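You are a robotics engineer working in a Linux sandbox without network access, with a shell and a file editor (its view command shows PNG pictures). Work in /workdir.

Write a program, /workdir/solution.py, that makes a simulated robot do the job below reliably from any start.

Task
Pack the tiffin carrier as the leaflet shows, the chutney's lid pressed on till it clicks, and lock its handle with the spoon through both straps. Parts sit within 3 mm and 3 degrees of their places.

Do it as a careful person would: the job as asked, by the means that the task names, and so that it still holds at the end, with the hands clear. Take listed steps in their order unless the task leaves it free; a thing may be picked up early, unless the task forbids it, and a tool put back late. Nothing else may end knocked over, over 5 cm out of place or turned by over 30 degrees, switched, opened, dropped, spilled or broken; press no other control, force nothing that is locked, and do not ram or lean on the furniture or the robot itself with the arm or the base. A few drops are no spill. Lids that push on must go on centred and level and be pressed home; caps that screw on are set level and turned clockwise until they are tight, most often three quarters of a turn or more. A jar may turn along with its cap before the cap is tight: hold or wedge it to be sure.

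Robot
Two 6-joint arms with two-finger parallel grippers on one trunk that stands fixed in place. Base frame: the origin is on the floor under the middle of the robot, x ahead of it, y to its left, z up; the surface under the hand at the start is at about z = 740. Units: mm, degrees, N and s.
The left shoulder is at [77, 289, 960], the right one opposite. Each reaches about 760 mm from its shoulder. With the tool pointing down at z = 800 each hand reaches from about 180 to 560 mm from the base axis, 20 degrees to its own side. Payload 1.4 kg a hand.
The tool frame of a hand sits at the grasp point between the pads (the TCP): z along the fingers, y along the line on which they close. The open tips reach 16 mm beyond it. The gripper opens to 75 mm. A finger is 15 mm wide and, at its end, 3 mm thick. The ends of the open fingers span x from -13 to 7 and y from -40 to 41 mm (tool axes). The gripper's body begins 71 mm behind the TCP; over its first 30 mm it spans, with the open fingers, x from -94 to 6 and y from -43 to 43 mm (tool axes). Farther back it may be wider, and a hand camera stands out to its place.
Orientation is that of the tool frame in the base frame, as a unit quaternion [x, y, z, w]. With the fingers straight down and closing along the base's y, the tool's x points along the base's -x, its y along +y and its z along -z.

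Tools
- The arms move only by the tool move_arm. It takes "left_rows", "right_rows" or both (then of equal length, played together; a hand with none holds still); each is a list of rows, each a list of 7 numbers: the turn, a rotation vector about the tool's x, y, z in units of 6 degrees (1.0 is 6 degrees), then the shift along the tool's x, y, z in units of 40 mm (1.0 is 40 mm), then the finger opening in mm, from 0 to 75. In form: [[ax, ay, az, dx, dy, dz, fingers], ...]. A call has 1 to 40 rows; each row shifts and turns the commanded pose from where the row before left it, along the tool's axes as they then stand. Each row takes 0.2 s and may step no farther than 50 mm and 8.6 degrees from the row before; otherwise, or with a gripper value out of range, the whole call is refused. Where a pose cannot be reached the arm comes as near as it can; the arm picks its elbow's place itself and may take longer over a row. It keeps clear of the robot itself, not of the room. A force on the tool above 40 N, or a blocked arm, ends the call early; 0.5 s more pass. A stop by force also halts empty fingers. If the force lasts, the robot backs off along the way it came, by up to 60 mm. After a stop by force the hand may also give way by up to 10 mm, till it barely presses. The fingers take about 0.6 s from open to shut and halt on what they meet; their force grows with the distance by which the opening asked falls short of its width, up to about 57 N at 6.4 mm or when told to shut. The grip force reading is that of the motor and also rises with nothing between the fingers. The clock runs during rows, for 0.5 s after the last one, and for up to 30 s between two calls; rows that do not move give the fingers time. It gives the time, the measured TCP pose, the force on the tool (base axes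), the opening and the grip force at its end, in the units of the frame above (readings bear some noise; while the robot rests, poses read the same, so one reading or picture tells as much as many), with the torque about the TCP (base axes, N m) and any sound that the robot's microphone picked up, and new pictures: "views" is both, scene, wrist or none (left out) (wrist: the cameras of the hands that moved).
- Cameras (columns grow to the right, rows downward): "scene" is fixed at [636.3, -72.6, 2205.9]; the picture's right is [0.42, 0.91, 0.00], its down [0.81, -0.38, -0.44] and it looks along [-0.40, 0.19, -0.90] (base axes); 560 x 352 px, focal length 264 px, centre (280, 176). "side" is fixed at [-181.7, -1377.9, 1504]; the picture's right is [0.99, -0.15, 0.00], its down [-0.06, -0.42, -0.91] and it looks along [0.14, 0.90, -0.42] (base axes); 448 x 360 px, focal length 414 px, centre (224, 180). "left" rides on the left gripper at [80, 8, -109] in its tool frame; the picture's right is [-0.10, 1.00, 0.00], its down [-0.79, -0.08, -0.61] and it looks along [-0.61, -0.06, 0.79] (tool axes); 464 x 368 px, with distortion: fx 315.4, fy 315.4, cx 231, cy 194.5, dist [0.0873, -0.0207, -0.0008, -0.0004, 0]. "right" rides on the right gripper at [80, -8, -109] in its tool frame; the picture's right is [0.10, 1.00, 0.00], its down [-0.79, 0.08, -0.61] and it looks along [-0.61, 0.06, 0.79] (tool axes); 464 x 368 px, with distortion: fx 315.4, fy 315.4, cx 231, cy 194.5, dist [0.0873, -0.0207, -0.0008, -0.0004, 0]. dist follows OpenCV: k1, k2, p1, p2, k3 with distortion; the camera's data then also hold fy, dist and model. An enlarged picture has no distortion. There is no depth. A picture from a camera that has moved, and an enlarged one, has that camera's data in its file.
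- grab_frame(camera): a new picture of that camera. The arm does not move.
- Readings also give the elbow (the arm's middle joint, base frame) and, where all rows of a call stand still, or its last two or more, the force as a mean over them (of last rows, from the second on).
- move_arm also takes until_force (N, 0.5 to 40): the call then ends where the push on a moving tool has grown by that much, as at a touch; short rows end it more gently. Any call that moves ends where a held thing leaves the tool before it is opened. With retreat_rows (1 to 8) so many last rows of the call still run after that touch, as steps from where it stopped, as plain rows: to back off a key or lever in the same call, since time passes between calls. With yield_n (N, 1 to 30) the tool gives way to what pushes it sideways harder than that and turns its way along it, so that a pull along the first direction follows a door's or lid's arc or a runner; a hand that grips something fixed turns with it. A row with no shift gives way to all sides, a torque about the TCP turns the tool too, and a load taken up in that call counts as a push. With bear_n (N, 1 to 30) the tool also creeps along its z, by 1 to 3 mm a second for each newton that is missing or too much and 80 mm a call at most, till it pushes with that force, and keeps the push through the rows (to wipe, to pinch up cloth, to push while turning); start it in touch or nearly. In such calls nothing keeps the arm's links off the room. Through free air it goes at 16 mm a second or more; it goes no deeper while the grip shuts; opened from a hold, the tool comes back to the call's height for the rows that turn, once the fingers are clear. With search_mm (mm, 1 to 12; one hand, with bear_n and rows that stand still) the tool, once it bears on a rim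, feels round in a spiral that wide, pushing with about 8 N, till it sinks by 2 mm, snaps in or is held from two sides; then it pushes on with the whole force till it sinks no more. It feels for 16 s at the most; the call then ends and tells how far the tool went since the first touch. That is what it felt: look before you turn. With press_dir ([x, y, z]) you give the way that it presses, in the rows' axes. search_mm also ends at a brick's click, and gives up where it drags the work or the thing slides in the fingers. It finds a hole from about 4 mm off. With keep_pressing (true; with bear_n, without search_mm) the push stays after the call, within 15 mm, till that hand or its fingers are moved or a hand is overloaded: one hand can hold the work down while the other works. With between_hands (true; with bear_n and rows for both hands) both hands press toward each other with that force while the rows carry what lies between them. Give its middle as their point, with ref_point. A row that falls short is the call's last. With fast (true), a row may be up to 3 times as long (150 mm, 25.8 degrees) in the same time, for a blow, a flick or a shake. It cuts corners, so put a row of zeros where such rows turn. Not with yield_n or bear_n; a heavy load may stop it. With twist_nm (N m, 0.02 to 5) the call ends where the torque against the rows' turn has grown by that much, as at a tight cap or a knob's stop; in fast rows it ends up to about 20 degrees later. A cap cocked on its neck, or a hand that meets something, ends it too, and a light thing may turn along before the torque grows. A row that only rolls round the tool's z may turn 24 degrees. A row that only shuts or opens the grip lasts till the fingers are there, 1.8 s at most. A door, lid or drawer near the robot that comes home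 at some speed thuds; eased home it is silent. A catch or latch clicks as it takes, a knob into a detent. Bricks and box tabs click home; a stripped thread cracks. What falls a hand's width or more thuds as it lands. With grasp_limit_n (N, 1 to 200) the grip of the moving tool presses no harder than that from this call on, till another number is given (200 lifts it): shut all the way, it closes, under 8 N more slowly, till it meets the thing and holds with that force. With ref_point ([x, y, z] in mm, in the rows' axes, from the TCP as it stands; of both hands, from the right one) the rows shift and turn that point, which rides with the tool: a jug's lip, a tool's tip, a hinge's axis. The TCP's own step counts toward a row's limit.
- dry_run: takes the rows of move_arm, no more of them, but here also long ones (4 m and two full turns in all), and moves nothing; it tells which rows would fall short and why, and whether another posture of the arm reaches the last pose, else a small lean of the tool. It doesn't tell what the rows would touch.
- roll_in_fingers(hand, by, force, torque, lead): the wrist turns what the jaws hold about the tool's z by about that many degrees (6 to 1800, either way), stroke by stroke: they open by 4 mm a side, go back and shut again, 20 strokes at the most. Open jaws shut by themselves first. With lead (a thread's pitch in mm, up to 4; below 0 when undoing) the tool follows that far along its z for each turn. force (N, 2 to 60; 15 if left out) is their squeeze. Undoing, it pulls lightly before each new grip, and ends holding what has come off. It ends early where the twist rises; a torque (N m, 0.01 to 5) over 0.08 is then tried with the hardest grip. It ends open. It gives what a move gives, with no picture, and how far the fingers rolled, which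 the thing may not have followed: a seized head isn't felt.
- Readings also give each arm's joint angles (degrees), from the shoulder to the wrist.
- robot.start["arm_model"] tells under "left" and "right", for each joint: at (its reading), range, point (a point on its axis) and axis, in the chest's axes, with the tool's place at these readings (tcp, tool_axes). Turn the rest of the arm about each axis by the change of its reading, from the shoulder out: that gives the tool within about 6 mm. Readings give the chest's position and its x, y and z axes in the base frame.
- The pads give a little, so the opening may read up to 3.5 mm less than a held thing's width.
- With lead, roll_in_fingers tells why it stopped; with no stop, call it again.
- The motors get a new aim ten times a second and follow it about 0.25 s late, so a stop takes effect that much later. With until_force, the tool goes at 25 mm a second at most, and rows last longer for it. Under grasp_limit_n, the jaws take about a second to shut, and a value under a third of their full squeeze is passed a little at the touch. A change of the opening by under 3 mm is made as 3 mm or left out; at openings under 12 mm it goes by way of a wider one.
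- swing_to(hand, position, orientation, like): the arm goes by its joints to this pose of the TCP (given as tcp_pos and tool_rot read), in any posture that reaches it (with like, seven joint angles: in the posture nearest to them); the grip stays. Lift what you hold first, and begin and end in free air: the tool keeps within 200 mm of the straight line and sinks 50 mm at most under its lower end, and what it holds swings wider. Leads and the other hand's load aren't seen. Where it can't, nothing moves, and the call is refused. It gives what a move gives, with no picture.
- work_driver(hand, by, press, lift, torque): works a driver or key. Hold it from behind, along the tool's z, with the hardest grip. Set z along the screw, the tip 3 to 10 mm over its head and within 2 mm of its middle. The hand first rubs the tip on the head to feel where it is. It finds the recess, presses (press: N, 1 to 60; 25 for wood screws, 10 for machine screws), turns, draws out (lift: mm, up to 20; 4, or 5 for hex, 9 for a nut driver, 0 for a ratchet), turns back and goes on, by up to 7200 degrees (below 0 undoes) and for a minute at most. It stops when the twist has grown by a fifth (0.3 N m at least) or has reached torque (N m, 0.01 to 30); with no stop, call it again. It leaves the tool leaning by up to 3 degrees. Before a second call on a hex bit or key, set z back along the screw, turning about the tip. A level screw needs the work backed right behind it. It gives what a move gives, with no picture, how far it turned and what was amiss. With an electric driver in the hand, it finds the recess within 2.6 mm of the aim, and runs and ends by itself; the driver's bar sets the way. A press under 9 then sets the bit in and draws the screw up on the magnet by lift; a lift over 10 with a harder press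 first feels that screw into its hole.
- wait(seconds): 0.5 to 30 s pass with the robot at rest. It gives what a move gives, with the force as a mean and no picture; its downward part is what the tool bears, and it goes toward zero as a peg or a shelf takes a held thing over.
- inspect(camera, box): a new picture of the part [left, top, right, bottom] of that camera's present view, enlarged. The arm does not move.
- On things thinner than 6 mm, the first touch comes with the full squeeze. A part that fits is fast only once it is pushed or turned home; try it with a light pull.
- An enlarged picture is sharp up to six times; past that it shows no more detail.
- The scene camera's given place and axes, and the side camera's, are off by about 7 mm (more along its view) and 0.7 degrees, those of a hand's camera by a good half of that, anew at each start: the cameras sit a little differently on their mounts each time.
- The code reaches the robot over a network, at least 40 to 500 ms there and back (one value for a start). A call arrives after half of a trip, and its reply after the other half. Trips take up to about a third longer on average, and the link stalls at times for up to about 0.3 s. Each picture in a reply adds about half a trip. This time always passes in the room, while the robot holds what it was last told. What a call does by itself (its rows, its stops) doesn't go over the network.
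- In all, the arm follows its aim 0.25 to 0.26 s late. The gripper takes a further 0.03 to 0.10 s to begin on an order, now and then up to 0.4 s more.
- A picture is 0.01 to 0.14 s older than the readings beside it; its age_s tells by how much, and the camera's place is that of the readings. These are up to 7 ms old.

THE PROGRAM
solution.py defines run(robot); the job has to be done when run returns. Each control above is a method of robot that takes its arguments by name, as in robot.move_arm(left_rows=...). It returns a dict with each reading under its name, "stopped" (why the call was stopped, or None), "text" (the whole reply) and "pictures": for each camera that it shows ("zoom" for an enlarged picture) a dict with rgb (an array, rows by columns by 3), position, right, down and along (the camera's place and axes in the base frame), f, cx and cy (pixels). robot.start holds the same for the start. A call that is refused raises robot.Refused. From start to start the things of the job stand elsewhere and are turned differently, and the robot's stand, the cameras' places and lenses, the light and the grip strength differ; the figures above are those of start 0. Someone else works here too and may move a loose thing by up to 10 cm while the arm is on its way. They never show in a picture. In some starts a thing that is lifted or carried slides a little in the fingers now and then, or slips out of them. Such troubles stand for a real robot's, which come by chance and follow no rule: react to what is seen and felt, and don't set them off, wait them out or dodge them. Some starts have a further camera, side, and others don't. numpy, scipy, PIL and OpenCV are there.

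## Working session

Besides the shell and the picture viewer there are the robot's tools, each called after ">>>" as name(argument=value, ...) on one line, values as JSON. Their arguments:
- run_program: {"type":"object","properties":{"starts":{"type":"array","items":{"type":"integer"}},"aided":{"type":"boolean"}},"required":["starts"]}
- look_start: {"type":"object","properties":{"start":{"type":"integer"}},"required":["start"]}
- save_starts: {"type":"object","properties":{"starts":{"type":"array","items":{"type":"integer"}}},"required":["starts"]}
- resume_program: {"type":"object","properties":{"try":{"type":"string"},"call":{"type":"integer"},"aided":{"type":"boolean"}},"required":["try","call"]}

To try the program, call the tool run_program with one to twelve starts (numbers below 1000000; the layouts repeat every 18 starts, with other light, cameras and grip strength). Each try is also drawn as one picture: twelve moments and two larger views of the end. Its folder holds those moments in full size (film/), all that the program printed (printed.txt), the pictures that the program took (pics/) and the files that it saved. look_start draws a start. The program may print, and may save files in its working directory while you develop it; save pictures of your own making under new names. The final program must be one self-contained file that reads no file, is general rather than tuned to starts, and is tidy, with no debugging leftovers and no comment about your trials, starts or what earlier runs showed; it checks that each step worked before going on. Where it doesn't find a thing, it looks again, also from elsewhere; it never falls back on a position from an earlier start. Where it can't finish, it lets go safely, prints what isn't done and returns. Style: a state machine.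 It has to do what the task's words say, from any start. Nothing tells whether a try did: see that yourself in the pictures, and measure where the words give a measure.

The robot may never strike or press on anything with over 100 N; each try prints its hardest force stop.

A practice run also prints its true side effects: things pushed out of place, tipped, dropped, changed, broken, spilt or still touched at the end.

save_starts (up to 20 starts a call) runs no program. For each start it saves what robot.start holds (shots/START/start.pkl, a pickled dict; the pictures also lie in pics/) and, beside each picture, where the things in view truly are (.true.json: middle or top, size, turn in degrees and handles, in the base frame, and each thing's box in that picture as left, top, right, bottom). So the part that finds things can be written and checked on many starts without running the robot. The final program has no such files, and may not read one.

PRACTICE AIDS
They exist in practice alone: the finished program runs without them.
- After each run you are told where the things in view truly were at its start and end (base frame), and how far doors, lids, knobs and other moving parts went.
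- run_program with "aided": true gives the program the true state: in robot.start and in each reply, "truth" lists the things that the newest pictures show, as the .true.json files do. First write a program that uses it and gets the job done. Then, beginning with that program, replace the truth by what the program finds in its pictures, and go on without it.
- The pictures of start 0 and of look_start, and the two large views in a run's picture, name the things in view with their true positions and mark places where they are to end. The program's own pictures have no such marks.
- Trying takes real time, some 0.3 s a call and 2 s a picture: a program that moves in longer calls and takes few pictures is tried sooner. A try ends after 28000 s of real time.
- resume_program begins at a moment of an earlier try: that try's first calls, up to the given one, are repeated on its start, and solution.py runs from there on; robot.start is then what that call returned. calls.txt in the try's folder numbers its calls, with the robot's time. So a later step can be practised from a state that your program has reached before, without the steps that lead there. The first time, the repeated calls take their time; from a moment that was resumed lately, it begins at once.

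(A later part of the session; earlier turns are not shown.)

```bash
cd /workdir && cat src/a_geometry.py src/c_arm.py
```

```text
"""Packs a tiffin carrier as its leaflet shows and locks the handle with the spoon."""
import itertools

import cv2
import numpy as np
from scipy import ndimage
from scipy.spatial.transform import Rotation


class Setback(Exception):
    """A step did not work out and has to be taken up afresh."""


# ----------------------------------------------------------------------------------------------
# Geometry (mm and degrees; poses are 4 x 4 matrices, and most functions also take stacks of them)
# ----------------------------------------------------------------------------------------------

EX, EY, EZ = np.eye(3)
FINGERS_DOWN = np.diag([-1.0, 1.0, -1.0])


def length(v):
    return np.linalg.norm(v, axis=-1)


def unit(v):
    return v / np.maximum(length(v), 1e-12)[..., None]


def wrap(angle, period=360):
    return (angle + period / 2) % period - period / 2


def skew(v):
    m = np.zeros(v.shape + (3,))
    m[..., 0, 1], m[..., 0, 2], m[..., 1, 2] = -v[..., 2], v[..., 1], -v[..., 0]
    return m - np.swapaxes(m, -1, -2)


def turn(axis, angle):
    """Rotation matrix about a unit axis."""
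    k, a = skew(np.asarray(axis, float)), np.radians(angle)[..., None, None]
    return np.eye(3) + np.sin(a) * k + (1 - np.cos(a)) * (k @ k)


def from_rotvec(v):
    v = np.asarray(v, float)
    return turn(unit(v), length(v))


def to_rotvec(rot):
    return Rotation.from_matrix(rot).as_rotvec(degrees=True)


def pose(rot=np.eye(3), at=(0, 0, 0)):
    at = np.asarray(at, float)
    m = np.zeros(np.broadcast_shapes(rot.shape[:-2], at.shape[:-1]) + (4, 4))
    m[..., :3, :3], m[..., :3, 3], m[..., 3, 3] = rot, at, 1
    return m


def shift(x=0.0, y=0.0, z=0.0):
    return pose(at=(x, y, z))


def inverse(m):
    rot = np.swapaxes(m[..., :3, :3], -1, -2)
    return pose(rot, -(rot @ m[..., :3, 3:])[..., 0])


def transform(m, points):
    points = np.asarray(points, float)
    if points.ndim == 1:
        return m[..., :3, :3] @ points + m[..., :3, 3]
    return points @ np.swapaxes(m[..., :3, :3], -1, -2) + m[..., None, :3, 3]


def nudged(m, twist):
    """The pose shifted by twist[:3] and turned by twist[3:] about its own origin."""
    return pose(from_rotvec(twist[..., 3:]) @ m[:3, :3], m[:3, 3] + twist[..., :3])


def twist_between(a, b):
    return np.r_[b[:3, 3] - a[:3, 3], to_rotvec(b[:3, :3] @ a[:3, :3].T)]


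def heading_of(v):
    return np.degrees(np.arctan2(v[..., 1], v[..., 0]))


def tilt_of(m):
    return np.degrees(np.arccos(np.clip(m[..., 2, 2], -1, 1)))


def upright(at, yaw=0.0):
    return pose(turn(EZ, yaw), at)


def hand_rotation(heading, pitch=0.0, roll=0.0):
    """A hand whose camera faces the heading, its fingers leaning that way by the pitch."""
    return turn(EZ, heading) @ turn(EX, roll) @ turn(-EY, pitch) @ FINGERS_DOWN


def grid(*axes):
    return np.stack(np.meshgrid(*axes, indexing="ij"), -1).reshape(-1, len(axes)).astype(float)


# ----------------------------------------------------------------------------------------------
# Arms
# ----------------------------------------------------------------------------------------------

JOINTS = [0, 1, 3, 4, 5, 6]                                  # the third reading is no real joint
FRICTION_LAG = np.array([0.3, 0.5, 0.4, 0.35, 0.33, 0.33])   # degrees that a joint trails its aim
GEAR_PLAY = np.array([0.16, 0.02, 0.02, 0.02, 0.04, 0.04])   # degrees that a link trails its motor
FLEX = np.array([0, 0.05, 0.1, 0.25, 0.6, 0.0])              # degrees per N m behind the motor
STIFFNESS = np.array([1.4, 1.4, 1.4, 0.175, 0.175, 0.175])   # N m per degree of the motors' springs
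JOINT_JITTER = 0.13                                          # scatter of one small move, degrees
LINK_MASSES = (1.47, 0.98, 0.47, 0.4, 0.65)


class Chain:
    """Kinematics of one arm: base swivel, three parallel hinges, wrist swivel and roll."""

    def __init__(self, model, chest):
        self.zero = np.array(model["at"])[JOINTS]
        self.limits = np.array(model["range"])[JOINTS]
        self.points = np.array(model["point"])[JOINTS] + chest
        self.axes = unit(np.array(model["axis"])[JOINTS])
        rot = Rotation.from_matrix(np.transpose(model["tool_axes"])).as_matrix()
        self.tool = pose(rot, np.array(model["tcp"]) + chest)
        square = np.array([0.0, 0, 90, 90, 90, 0])
        self.tool, self.points, self.axes = self.frames(square)
        self.zero = square

    def frames(self, q):
        """Tool pose, and a point and the axis of each joint."""
        m, points, axes = np.broadcast_to(np.eye(4), q.shape[:-1] + (4, 4)), [], []
        for i, (point, axis) in enumerate(zip(self.points, self.axes)):
            points.append(transform(m, point))
            axes.append(m[..., :3, :3] @ axis)
            rot = turn(axis, q[..., i] - self.zero[i])
            m = m @ pose(rot, point - rot @ point)
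        return m @ self.tool, np.stack(points, -2), np.stack(axes, -2)

    def forward(self, q):
        return self.frames(q)[0]

    def jacobian(self, q, point):
        """Shift of a point on the hand, and the hand's turn, per degree of each joint."""
        _, points, axes = self.frames(q)
        return np.vstack([np.radians(np.cross(axes, point - points)).T, axes.T])

    def backward(self, tool):
        """Joint angles with the elbow up; nan where the arm is too short."""
        base, shoulder, elbow, hinge, swivel, roll = self.points
        centre = np.array([roll[0], roll[1], swivel[2]])
        wrist = transform(tool, transform(inverse(self.tool), centre))
        azimuth = heading_of(wrist - base)
        rot = turn(EZ, -azimuth) @ tool[..., :3, :3] @ self.tool[:3, :3].T
        lean = np.arctan2(rot[..., 0, 2], rot[..., 2, 2])
        side = -np.degrees(np.arcsin(np.clip(rot[..., 1, 2], -1, 1)))
        spin = np.degrees(np.arctan2(rot[..., 1, 0], rot[..., 1, 1]))
        drop = hinge[2] - centre[2]
        out = length((wrist - base)[..., :2]) + drop * np.sin(lean) - (shoulder[0] - base[0])
        up = wrist[..., 2] + drop * np.cos(lean) - shoulder[2]
        upper, fore, span = length(elbow - shoulder), length(hinge - elbow), np.hypot(out, up)
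        with np.errstate(invalid="ignore"):
            lift = np.arctan2(out, up) - np.arccos((upper**2 + span**2 - fore**2) / (2 * upper * span))
            bend = np.arccos((span**2 - upper**2 - fore**2) / (2 * upper * fore))
        bend = bend - np.arctan2(*(hinge - elbow)[[0, 2]])
        angles = [azimuth * np.sign(self.axes[0, 2]), np.degrees(lift), np.degrees(bend),
                  np.degrees(lean - lift - bend), side * np.sign(self.axes[4, 0]),
                  spin * np.sign(self.axes[5, 2])]
        return self.zero + np.stack(angles, -1)

    def margin(self, q):
        """Degrees left to the nearest joint limit or to a nearly straight elbow."""
        room = np.minimum(q - self.limits[:, 0], self.limits[:, 1] - q).min(-1)
        return np.nan_to_num(np.minimum(room, (q[..., 2] - 32) / 2), nan=-99)

    def weight_torques(self, q):
        tool, points, axes = self.frames(q)
        middles = (points[..., 1:3, :] + points[..., 2:4, :]) / 2
        hand = transform(tool, [-35, 0, -100])
        centres = [middles[..., 0, :], middles[..., 1, :], points[..., 4, :], points[..., 5, :], hand]
        torques = np.zeros(q.shape)
        for link, (mass, centre) in enumerate(zip(LINK_MASSES, centres), 2):
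            lever = np.cross(axes, centre[..., None, :] - points)[..., 2] / 1000
            torques[..., :link] -= 9.81 * mass * lever[..., :link]
        return torques


class Arm:
    """One arm. Its poses are true ones: the calibration is applied to the motors' readings."""

    def __init__(self, robot, side):
        self.robot, self.side = robot, side
        self.sign = 1 if side == "left" else -1
        model = robot.start["arm_model"][side]
        self.chain = Chain(model, np.round(robot.start["chest position"]))
        self.q = np.array(model["at"])[JOINTS]
        self.read_mount = inverse(self.chain.forward(self.q)) @ camera_pose(robot.start["pictures"][side])
        self.mount = self.read_mount.copy()
        self.offsets, self.flex, self.play = np.zeros(6), FLEX.copy(), np.zeros(6)
        self.aim, self.lag = self.q.copy(), FRICTION_LAG.copy()
        self.doubt = np.tile(np.diag([0.3, 0.08]) ** 2, (6, 1, 1))
        self.opening, self.sounds = 75.0, []
        self.held, self.grasp = None, None
        self.read(robot.start)

    # Readings

    def read(self, reply):
        """Takes in a reply; the rounded joint angles are sharpened with the tool's pose."""
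        q = np.array(reply[self.side + "_joint angles"])[JOINTS]
        rot = Rotation.from_quat(reply[self.side + "_tool_rot"]).as_matrix()
        tool = pose(rot, reply[self.side + "_tcp_pos"])
        weights = np.array([0.3, 0.3, 0.3, 0.6, 0.6, 0.6])
        jac = self.chain.jacobian(q, tool[:3, 3]) * weights[:, None]
        miss = twist_between(self.chain.forward(q), tool) * weights
        q = q + np.linalg.solve(jac.T @ jac + np.eye(6), jac.T @ miss)
        self.play = np.clip(self.play - (q - self.q), -GEAR_PLAY, GEAR_PLAY)
        self.q = q
        self.width = reply[self.side + "_gripper_width"]
        self.force = np.array(reply[self.side + "_force"])
        self.reply = reply

    def link_angles(self, q, play=0.0):
        return q + self.offsets + self.flex * self.chain.weight_torques(q) + play

    def pose_at(self, q):
        return self.chain.forward(self.link_angles(q))

    @property
    def pose(self):
        return self.chain.forward(self.link_angles(self.q, self.play))

    def joints_for(self, tool):
        q = self.chain.backward(tool) - self.offsets
        return q - self.flex * self.chain.weight_torques(q)

    # Motion

    def send(self, aims, **options):
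        """Plays joint aims as rows of move_arm. False if the call ended early."""
        tools = self.chain.forward(np.vstack([self.aim, aims]))
        steps = inverse(tools[:-1]) @ tools[1:]
        rows = np.c_[to_rotvec(steps[:, :3, :3]) / 6, steps[:, :3, 3] / 40,
                     np.full(len(steps), self.opening)]
        for first in range(0, len(rows), 40):
            chunk = {self.side + "_rows": rows[first:first + 40].tolist()}
            self.read(self.robot.move_arm(**chunk, **options))
            if self.reply["stopped"] or "out of reach" in self.reply["text"]:
                self.aim = self.q.copy()
                self.doubt[:, 0, 0] += 0.5**2
                return False
        self.aim = aims[-1].copy()
        return True

    def follow(self, path, **options):
        """Moves through joint angles, aiming ahead of each moving joint by its friction lag."""
        start = self.q
        moves = np.diff(np.vstack([start, path]), axis=0)
        ways = np.sign(moves) * (np.abs(moves).sum(0) > 0.03)
        aims = np.clip(path + ways * self.lag, *(self.chain.limits + [1, -1]).T)
        aims = in_rows(self.chain, np.vstack([self.aim, aims]))
        if not self.send(np.vstack([aims, aims[-1] + 0.003, aims[-1]]), **options):
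            return False
        self.learn_friction(path[-1], ways[-1], self.q - start)
        trail = -GEAR_PLAY * ways[-1]
        self.play = np.where(np.abs(moves[-1]) > 2 * GEAR_PLAY, trail, self.play)
        return True

    def learn_friction(self, goal, ways, moved):
        """Kalman update, joint by joint, of where the motor pulls to and how far it lags."""
        self.doubt[:, 0, 0] += 0.03**2 + min(0.3, 0.01 * np.abs(moved).max()) ** 2
        self.doubt[:, 1, 1] += 0.01**2
        for j in np.flatnonzero(ways):
            surprise = self.q[j] - (self.aim[j] - ways[j] * self.lag[j])
            if abs(moved[j]) < 0.04:
                surprise -= 0.08 * ways[j]
            h = np.array([1, -ways[j]])
            gain = self.doubt[j] @ h / (h @ self.doubt[j] @ h + JOINT_JITTER**2)
            self.doubt[j] -= np.outer(gain, h @ self.doubt[j])
            self.aim[j] += gain[0] * surprise
            self.lag[j] = np.clip(self.lag[j] + gain[1] * surprise, 0.15, 0.8)

    def correction(self, goal, point, turn_weight):
        """The joint step toward a goal that moves only those joints which are worth their jitter."""
        ref = pose(at=point)
        now = self.pose @ ref
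        weights = np.r_[1, 1, 1, np.full(3, turn_weight)]
        miss = twist_between(now, goal @ ref) * weights
        jac = self.chain.jacobian(self.link_angles(self.q), now[:3, 3]) * weights[:, None]
        best, step = np.inf, np.zeros(6)
        for used in map(np.array, itertools.product([False, True], repeat=6)):
            if used.any():
                part = np.linalg.lstsq(jac[:, used], miss, rcond=None)[0]
                cost = np.sum((miss - jac[:, used] @ part) ** 2) + np.sum((JOINT_JITTER * jac[:, used]) ** 2)
                if cost < best:
                    best, step = cost, np.zeros(6)
                    step[used] = part
        return step + np.where(step != 0, self.play + GEAR_PLAY * np.sign(step), 0)

    def settle(self, goal, within=0.7, point=(0, 0, 0), turn_weight=1.5, tries=14):
        """Brings a point of the hand to its goal by small corrections; returns what is left."""
        ref = pose(at=point)
        for attempt in range(tries + 1):
            miss = twist_between(self.pose @ ref, goal @ ref)
            left = max(length(miss[:3]), 0.6 * turn_weight * length(miss[3:]))
            if left < within * (1 + 0.04 * attempt) or attempt == tries:
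                return left
            self.follow((self.q + self.correction(goal, point, turn_weight))[None])

    def glide(self, goal, step=15.0, **options):
        """Moves the hand along a straight line."""
        start = self.pose
        twist = twist_between(start, goal)
        count = int(max(length(twist[:3]) / step, length(twist[3:]) / 4)) + 1
        path = self.joints_for(nudged(start, np.linspace(0, 1, count + 1)[1:, None] * twist))
        if self.chain.margin(path).min() < -4:
            raise Setback("the %s arm cannot reach there" % self.side)
        travel = path[-1] - self.q - self.play
        still = np.abs(path - self.q - self.play).max(0) < 0.12
        return self.follow(np.where(still, self.q, path + GEAR_PLAY * np.sign(travel)), **options)

    def swing(self, *postures, step=5.0):
        """Moves along straight lines in joint space."""
        return self.follow(joint_path([self.q, *postures], step)[1:])

    def fingers(self, opening, force=200):
        self.opening = float(np.clip(opening, 0, 75))
        self.send(np.tile(self.aim, (2, 1)), grasp_limit_n=force)
        self.doubt[:, 0, 0] += 0.15**2

    # Camera

    def look(self, box=None):
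        if box is None:
            reply = self.robot.grab_frame(camera=self.side)
        else:
            reply = self.robot.inspect(camera=self.side, box=[int(round(b)) for b in box])
        return View(self, next(iter(reply["pictures"].values())))


def joint_path(postures, step):
    parts = [np.asarray(postures[0], float)[None]]
    for a, b in itertools.pairwise(np.asarray(postures, float)):
        parts.append(np.linspace(a, b, int(np.abs(b - a).max() / step) + 2)[1:])
    return np.vstack(parts)


def in_rows(chain, aims):
    """Subdivides joint aims so that no step is too long for a row. The first aim is left out."""
    tools = chain.forward(aims)
    steps = inverse(tools[:-1]) @ tools[1:]
    counts = np.maximum(length(steps[:, :3, 3]) / 42, length(to_rotvec(steps[:, :3, :3])) / 7.5)
    return np.vstack([np.linspace(a, b, int(n) + 2)[1:] for a, b, n in zip(aims, aims[1:], counts)])
```

```bash
cd /workdir && cat src/d_view.py src/f_calibrate.py dev/build.py dev/base0.py dev/t1.py dev/mont.py
```

```text
# ----------------------------------------------------------------------------------------------
# Pictures
# ----------------------------------------------------------------------------------------------

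def camera_pose(picture):
    axes = np.array([picture["right"], picture["down"], picture["along"]]).T
    return pose(Rotation.from_matrix(axes).as_matrix(), picture["position"])


class View:
    """A picture from a hand camera with the state of the arm that took it."""

    def __init__(self, arm, picture):
        self.arm, self.rgb = arm, np.ascontiguousarray(picture["rgb"], np.uint8)
        self.focal = picture["f"]
        self.centre = np.array([picture["cx"], picture["cy"]]) - 0.5
        self.lens = np.array(picture.get("dist", np.zeros(5)), float)
        self.q = arm.chain.backward(camera_pose(picture) @ inverse(arm.read_mount))
        self.play, self.width = arm.play.copy(), arm.width
        self.place()

    def place(self, slack=0.0):
        self.hand = self.arm.chain.forward(self.arm.link_angles(self.q, self.play + slack))
        self.pose = self.hand @ self.arm.mount

    def project(self, points, camera=None):
        """Pixels of points; far outside the picture for those behind or beside the camera."""
        local = transform(inverse(self.pose if camera is None else camera), points)
        flat = np.clip(local[..., :2] / np.maximum(local[..., 2:], 1e-3), -1.25, 1.25)
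        x, y = flat[..., 0], flat[..., 1]
        k1, k2, p1, p2, _ = self.lens
        r2 = x * x + y * y
        grow = 1 + k1 * r2 + k2 * r2 * r2 + 2 * p1 * y + 2 * p2 * x
        return self.focal * np.stack([x * grow + p2 * r2, y * grow + p1 * r2], -1) + self.centre

    def flatten(self, pixels):
        """Undistorted picture coordinates, as seen at unit depth."""
        flat = (np.reshape(pixels, (-1, 1, 2)) - self.centre) / self.focal
        return cv2.undistortPoints(flat, np.eye(3), self.lens)[:, 0]

    def rays(self, pixels):
        flat = self.flatten(pixels)
        return unit(np.c_[flat, np.ones(len(flat))]) @ self.pose[:3, :3].T

    def on_level(self, pixels, z):
        rays, eye = self.rays(pixels), self.pose[:3, 3]
        return eye + rays * ((z - eye[2]) / np.minimum(rays[:, 2:], -1e-3))

    def shows(self, pixels, border=2):
        size = np.array(self.rgb.shape[1::-1])
        return np.all((pixels >= border) & (pixels <= size - 1 - border), axis=-1)


def sample(image, pixels):
    """Bilinear samples of an image at an array of pixels."""
    flat = pixels.reshape(-1, 2).astype(np.float32)
    padded = np.resize(flat, (-(-len(flat) // 1024), 1024, 2))
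    values = cv2.remap(image, padded, None, cv2.INTER_LINEAR, borderMode=cv2.BORDER_REPLICATE)
    return values.reshape((-1,) + image.shape[2:])[:len(flat)].reshape(pixels.shape[:-1] + image.shape[2:])


def nearest_point(eyes, rays):
    """The point nearest to some rays, and how well they fix it."""
    across = np.eye(3) - rays[:, :, None] * rays[:, None, :]
    total = across.sum(0) + 1e-9 * np.eye(3)
    return np.linalg.solve(total, np.einsum("nij,nj->i", across, eyes)), np.linalg.eigvalsh(total)[0]


# ----------------------------------------------------------------------------------------------
# Calibration: the arms' joint errors from features that many pictures share
# ----------------------------------------------------------------------------------------------

def feature_tracks(views):
    """Lists of (view number, picture coordinates), one list for each feature of the room."""
    sift = cv2.SIFT_create(900, contrastThreshold=0.02, enable_precise_upscale=True)
    spots, codes = [], []
    for view in views:
        grey = cv2.cvtColor(view.rgb, cv2.COLOR_RGB2GRAY)
        keys, code = sift.detectAndCompute(grey, past_hand(view, 7).astype(np.uint8))
        spots.append(view.flatten([k.pt for k in keys]) if keys else np.zeros((0, 2)))
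        codes.append(np.sqrt(code / code.sum(1, keepdims=True)) if keys else np.zeros((0, 128)))
    links = []
    for i, j in itertools.combinations(range(len(views)), 2):
        unlike = 1 - codes[i] @ codes[j].T
        if min(unlike.shape) < 12:
            continue
        own, other = np.arange(len(unlike)), unlike.argmin(1)
        best, second = np.partition(unlike, 1, axis=1)[:, :2].T
        own = own[(unlike.argmin(0)[other] == own) & (best < 0.55 * second)]
        if len(own) < 12:
            continue
        _, agree = cv2.findEssentialMat(spots[i][own], spots[j][other[own]], np.eye(3), cv2.RANSAC,
                                        0.99, 0.8 / views[i].focal, 200)
        if agree is not None and agree.sum() >= 10 and agree.mean() > 0.5:
            links += [(best[a], (i, a), (j, other[a])) for a in own[agree.ravel() > 0]]
    track_of = {}
    for _, a, b in sorted(links):
        first, second = (track_of.setdefault(key, dict([key])) for key in (a, b))
        if not first.keys() & second.keys():
            first.update(second)
            track_of.update((key, first) for key in second.items())
    tracks = {id(track): track for track in track_of.values() if len(track) >= 3}
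    return [[(i, spots[i][k]) for i, k in track.items()] for track in tracks.values()]


class Calibration:
    """Bundle adjustment of each arm's joint offsets, flex and camera mount."""

    ARM_SPREAD = np.r_[np.full(6, 3.0), 1e-3, 0.03, 0.08, 0.2, 0.3, 0.2, np.full(3, 0.4), np.full(3, 0.15)]
    VIEW_SPREAD = np.array([0.06, 0.03, 0.03, 0.04, 0.05, 0.05])

    def __init__(self, arms, views):
        self.arms, self.views = arms, views
        self.mounts = [arm.mount for arm in arms]
        self.spread = np.r_[np.tile(self.ARM_SPREAD, len(arms)), np.tile(self.VIEW_SPREAD, len(views))]
        self.values = np.zeros(len(self.spread))
        self.apply()
        points, seen = [], []
        for track in feature_tracks(views):
            cameras = np.array([views[i].pose for i, _ in track])
            rays = unit(np.array([camera[:3, :3] @ np.r_[flat, 1] for camera, (_, flat) in zip(cameras, track)]))
            point, firmness = nearest_point(cameras[:, :3, 3], rays)
            if firmness > 0.04 and transform(inverse(cameras), point)[:, 2].min() > 80:
                seen += [(i, len(points), *flat) for i, flat in track]
                points.append(point)
        if len(points) < 60:
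            raise Setback("the pictures share too few features to calibrate the arms")
        seen = np.array(seen)
        self.points, self.flat = np.array(points), seen[:, 2:]
        self.view_index, self.point_index = seen[:, :2].T.astype(int)

    def apply(self):
        per_arm, per_view = np.split(self.values, [18 * len(self.arms)])
        for arm, mount, values in zip(self.arms, self.mounts, per_arm.reshape(-1, 18)):
            arm.offsets, arm.flex = values[:6].copy(), FLEX + values[6:12]
            arm.mount = nudged(mount, values[12:])
        for view, slack in zip(self.views, per_view.reshape(-1, 6)):
            view.place(slack)

    def camera_motion(self):
        """How each camera shifts and turns with each unknown."""
        motion = np.zeros((len(self.views), 6, len(self.values)))
        for i, view in enumerate(self.views):
            arm, own = view.arm, 18 * len(self.arms) + 6 * i
            jac = arm.chain.jacobian(arm.link_angles(view.q), view.pose[:3, 3])
            first = 18 * self.arms.index(arm)
            motion[i, :, first:first + 18] = np.c_[jac, jac * arm.chain.weight_torques(view.q),
                                                   np.kron(np.eye(2), view.hand[:3, :3])]
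            motion[i, :, own:own + 6] = jac
        return motion

    def step(self, tolerance):
        """One robust Gauss-Newton step; returns the misses in pixels before it."""
        vi, pi = self.view_index, self.point_index
        cameras = np.array([view.pose for view in self.views])[vi]
        to_camera, ray = np.swapaxes(cameras[:, :3, :3], 1, 2), self.points[pi] - cameras[:, :3, 3]
        local = np.einsum("nij,nj->ni", to_camera, ray)
        depth, focal = np.maximum(local[:, 2:], 20), self.views[0].focal
        miss = focal * (local[:, :2] / depth - self.flat)
        weight = 1 / (0.5 * tolerance * np.sqrt(1 + (length(miss) / tolerance) ** 2))
        by_point = (to_camera[:, :2] - (local[:, :2] / depth)[:, :, None] * to_camera[:, 2:])
        by_point *= (focal * weight[:, None] / depth)[:, :, None]
        by_camera = np.concatenate([-by_point, np.radians(by_point @ skew(ray))], 2)

        def summed(index, count, a, b):
            total = np.zeros((count, a.shape[2], b.shape[2]))
            np.add.at(total, index, np.swapaxes(a, 1, 2) @ b)
            return total

        n, m, rest = len(self.views), len(self.points), (miss * weight[:, None])[:, :, None]
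        point_inverse = np.linalg.inv(summed(pi, m, by_point, by_point) + 1e-6 * np.eye(3))
        point_slope = summed(pi, m, by_point, rest)
        cross = summed(pi * n + vi, m * n, by_camera, by_point).reshape(m, 6 * n, 3)
        carried = cross @ point_inverse
        normal = -np.tensordot(carried, cross, ([0, 2], [0, 2])).reshape(n, 6, n, 6)
        normal[np.arange(n), :, np.arange(n)] += summed(vi, n, by_camera, by_camera)
        slope = summed(vi, n, by_camera, rest).ravel() - (carried @ point_slope).sum(0).ravel()
        motion = self.camera_motion().reshape(6 * n, -1)
        self.normal = motion.T @ normal.reshape(6 * n, -1) @ motion + np.diag(self.spread**-2.0)
        change = -np.linalg.solve(self.normal, motion.T @ slope + self.values / self.spread**2)
        self.points -= (point_inverse @ (point_slope + ((motion @ change) @ cross)[:, :, None]))[:, :, 0]
        self.values += change
        self.apply()
        return length(miss)

    def solve(self):
        for tolerance in (40, 30, 20, 10, 10, 5, 5, 3, 2, 1.5, 1, 1, 0.7, 0.7, 0.7, 0.7):
            misses = self.step(tolerance)
        if np.median(misses) > 0.8:
            raise Setback("the arms' calibration does not fit the pictures")
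        return np.median(misses)


import sys,glob
s=''.join(open(f).read() for f in sorted(glob.glob('/workdir/src/*.py')))
open('/workdir/dev/lib.py','w').write(s)
if sys.argv[1:]!=['-']:
    open('/workdir/solution.py','w').write(s.rstrip('\n')+'\n'+''.join('\n\n'+open(f).read() for f in sys.argv[1:]))
import pickle, time
import cv2
import numpy as np
from scipy.spatial.transform import Rotation as Rot

def unit(v):
    v = np.asarray(v, float)
    return v / np.linalg.norm(v)

def rotvec(v):
    return cv2.Rodrigues(np.asarray(v, float).reshape(3))[0]

def logrot(R):
    return Rot.from_matrix(R).as_rotvec()

def pose(R=None, p=None):
    T = np.eye(4)
    if R is not None: T[:3, :3] = R
    if p is not None: T[:3, 3] = p
    return T

def inv(T):
    return pose(T[:3, :3].T, -T[:3, :3].T @ T[:3, 3])

def rx(d): return rotvec([np.radians(d), 0, 0])
def ry(d): return rotvec([0, np.radians(d), 0])
def rz(d): return rotvec([0, 0, np.radians(d)])
DOWN = np.diag([-1.0, 1.0, -1.0])
def tool(yaw=0, pitch=0, roll=0):
    """yaw: heading of the hand; pitch: fingers lean toward the heading; roll about the heading."""
    return rz(yaw) @ rx(roll) @ ry(-pitch) @ DOWN

class Kin:
    def __init__(s, model, chest_p, chest_R):
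        use = [0, 1, 3, 4, 5, 6]
        s.at = np.array(model['at'])[use]
        s.range = np.array(model['range'])[use]
        s.point = (np.array(model['point'])[use]) @ chest_R.T + chest_p
        s.axis = np.array([unit(a) for a in np.array(model['axis'])[use]]) @ chest_R.T
        R = Rot.from_matrix(chest_R @ np.array(model['tool_axes']).T).as_matrix()
        s.T0 = pose(R, chest_R @ model['tcp'] + chest_p)
    def fk(s, q, full=False):
        T = np.eye(4); P = []; A = []
        for i in range(6):
            P.append(T[:3, :3] @ s.point[i] + T[:3, 3]); A.append(T[:3, :3] @ s.axis[i])
            R = rotvec(s.axis[i] * np.radians(q[i] - s.at[i]))
            T = T @ pose(R, s.point[i] - R @ s.point[i])
        T = T @ s.T0
        return (T, np.array(P), np.array(A)) if full else T
    def ik(s, T, q0=None):
        q = np.array(s.at if q0 is None else q0, float)
        for _ in range(60):
            F, P, A = s.fk(q, True)
            e = np.r_[T[:3, 3] - F[:3, 3], 200 * logrot(T[:3, :3] @ F[:3, :3].T)]
            if np.linalg.norm(e) < 0.01: return q
            J = np.vstack([np.cross(A, F[:3, 3] - P).T, 200 * A.T])
            dq = np.degrees(np.linalg.solve(J.T @ J + 4 * np.eye(6), J.T @ e))
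            q = np.clip(q + dq * min(1, 20 / np.abs(dq).max()), s.range[:, 0] + 1, s.range[:, 1] - 1)
        return None

class Bot:
    def __init__(s, robot):
        s.r = robot; s.last = st = robot.start
        s.model = st.get('arm_model')
        if s.model:
            s.kin = {h: Kin(s.model[h], np.array([0,0,960.]), np.eye(3)) for h in ('left', 'right')}
        s.cmd = {h: s.read(h) for h in ('left', 'right')}
        s.open = {h: min(75, st[h + '_gripper_width']) for h in ('left', 'right')}
        s.log = []
    def read(s, h):
        return pose(Rot.from_quat(s.last[h + '_tool_rot']).as_matrix(), s.last[h + '_tcp_pos'])
    def q(s, h):
        return np.array(s.last[h + '_joint angles'])[[0, 1, 3, 4, 5, 6]]
    def rows(s, h, Ts, step=40, astep=8):
        cur = s.cmd[h]; rows = []
        for T in Ts:
            A = cur; w = logrot(A[:3, :3].T @ T[:3, :3]); d = T[:3, 3] - A[:3, 3]
            n = max(1, int(np.ceil(max(np.linalg.norm(d) / step, np.degrees(np.linalg.norm(w)) / astep))))
            for k in range(1, n + 1):
                N = pose(A[:3, :3] @ rotvec(w * k / n), A[:3, 3] + d * k / n)
                D = inv(cur) @ N
                rows.append([float(x) for x in np.r_[np.degrees(logrot(D[:3, :3])) / 6, D[:3, 3] / 40, s.open[h]]])
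                cur = N
        return rows
    def go(s, h, *Ts, step=40, still=0, **kw):
        rows = s.rows(h, Ts, step) + [[0]*6+[s.open[h]]]*still
        for i in range(0, len(rows), 40):
            s.last = s.r.move_arm(**{h + '_rows': rows[i:i + 40]}, **kw)
        s.cmd[h] = Ts[-1]
        s.report(h)
        return s.last
    def grip(s, h, w, **kw):
        s.open[h] = w
        s.last = s.r.move_arm(**{h + '_rows': [[0]*6+[w]]}, **kw)
        s.report(h)
    def report(s, h):
        M = s.read(h); T = s.cmd[h]; l = s.last
        extra = {k: v for k, v in l.items() if not k.startswith(('left_', 'right_', 'chest', 'left j', 'right j')) and k not in ('text', 'pictures', 'truth', 'time') and v is not None}
        print(l['time'], h, 'cmd', T[:3, 3].round(1), 'err', (M[:3, 3] - T[:3, 3]).round(1), np.degrees(logrot(M[:3, :3] @ T[:3, :3].T)).round(1), 'F', l[h + '_force'], 'w', l[h + '_gripper_width'], l[h+'_finger_force'], 'q', s.q(h), extra or '')
    def snap(s, h, box=None, tag=None):
        r = s.r.grab_frame(camera=h) if box is None else s.r.inspect(camera=h, box=[int(b) for b in box])
        p = dict(list(r['pictures'].values())[0])
        p.update(cam=h, tag=tag, box=box, reading={k: v for k, v in s.last.items() if k not in ('pictures', 'text')}, truth=r.get('truth'), cmd=dict(s.cmd))
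        s.log.append(p)
        return p
    def save(s):
        pickle.dump(dict(model=s.model, log=s.log), open('log.pkl', 'wb'))
import sys,pickle,time; sys.path.insert(0,'dev')
import lib; from lib import *
np.set_printoptions(suppress=True,linewidth=170,precision=2)
class R: pass
def old(run,s,sub=None):
    r=R(); r.start=pickle.load(open(f'shots/{s}/start.pkl','rb'))
    arms={h:Arm(r,h) for h in('left','right')}
    L=pickle.load(open(f'runs/{run}/log.pkl','rb'))['log'];views=[];masks={}
    for h in arms:
        g=np.array([p['rgb'].max(2) for p in L if p['cam']==h]);m=(np.percentile(g,60,axis=0)<65).astype(np.uint8);m[310:]=1
        masks[h]=1-cv2.dilate(m,np.ones((13,13),np.uint8))
    lib.past_hand=lambda v,k:masks[v.arm.side]
    for p in L:
        a=arms[p['cam']];a.read(p['reading'])
        if p['tag']!='r': a.play=GEAR_PLAY*int(p['tag'][1:])*np.array([1,-1,1,1,1,1])
        views.append(View(a,p)); views[-1].dq=views[-1].q-a.q
    print('dq',np.mean([v.dq for v in views[:90]],0),np.std([v.dq for v in views[:90]],0))
    return list(arms.values()),views
if __name__=='__main__':
  for s in map(int,sys.argv[1:]):
    arms,views=old(f'005_start{s}',s)
    q=np.random.default_rng(0).uniform([-40,-20,40,-60,30,-100],[80,80,120,80,150,100],(100,6));print('ik',[np.median(np.abs(a.chain.backward(a.chain.forward(q))-q).max(1)) for a in arms])
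    Calibration.ARM_SPREAD[12:]=[4,4,4,.4,.4,.4];Calibration.ARM_SPREAD[7:12]=.5
    c=Calibration(arms,views);print(s,len(c.points),c.solve())
    sd=np.sqrt(np.diag(np.linalg.inv(c.normal)))
    for i,a in enumerate(arms): print(a.offsets,a.flex,c.values[18*i+12:18*i+18]);print('   sd',sd[18*i:18*i+18])
    sl=c.values[36:].reshape(-1,6);print('slack',sl.std(0),'vs play',[np.round(np.polyfit([v.play[j]/GEAR_PLAY[j] for v in views],sl[:,j],1)[0],3) for j in range(6)])
    pickle.dump([(a.offsets,a.flex,a.mount) for a in arms],open(f'dev/cal{s}.pkl','wb'))
    pickle.dump((sl,[v.q for v in views],[v.play for v in views],[v.arm.chain.weight_torques(v.q) for v in views]),open(f'dev/slack{s}.pkl','wb'))
import sys
from PIL import Image, ImageDraw
def mont(files,out,cols=3,scale=1.0,labels=None):
    ims=[Image.open(f).convert('RGB') if isinstance(f,str) else f for f in files]
    w=int(max(i.width for i in ims)*scale);h=int(max(i.height for i in ims)*scale)
    rows=(len(ims)+cols-1)//cols
    M=Image.new('RGB',(w*cols,h*rows))
    for k,i in enumerate(ims):
        if scale!=1: i=i.resize((int(i.width*scale),int(i.height*scale)),Image.LANCZOS)
        d=ImageDraw.Draw(i); d.text((3,3),labels[k] if labels else (files[k][-28:] if isinstance(files[k],str) else str(k)),fill=(255,255,0))
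        M.paste(i,((k%cols)*w,(k//cols)*h))
    M.save(out)
if __name__=='__main__':
    mont(sys.argv[4:],sys.argv[1],int(sys.argv[2]),float(sys.argv[3]))
```

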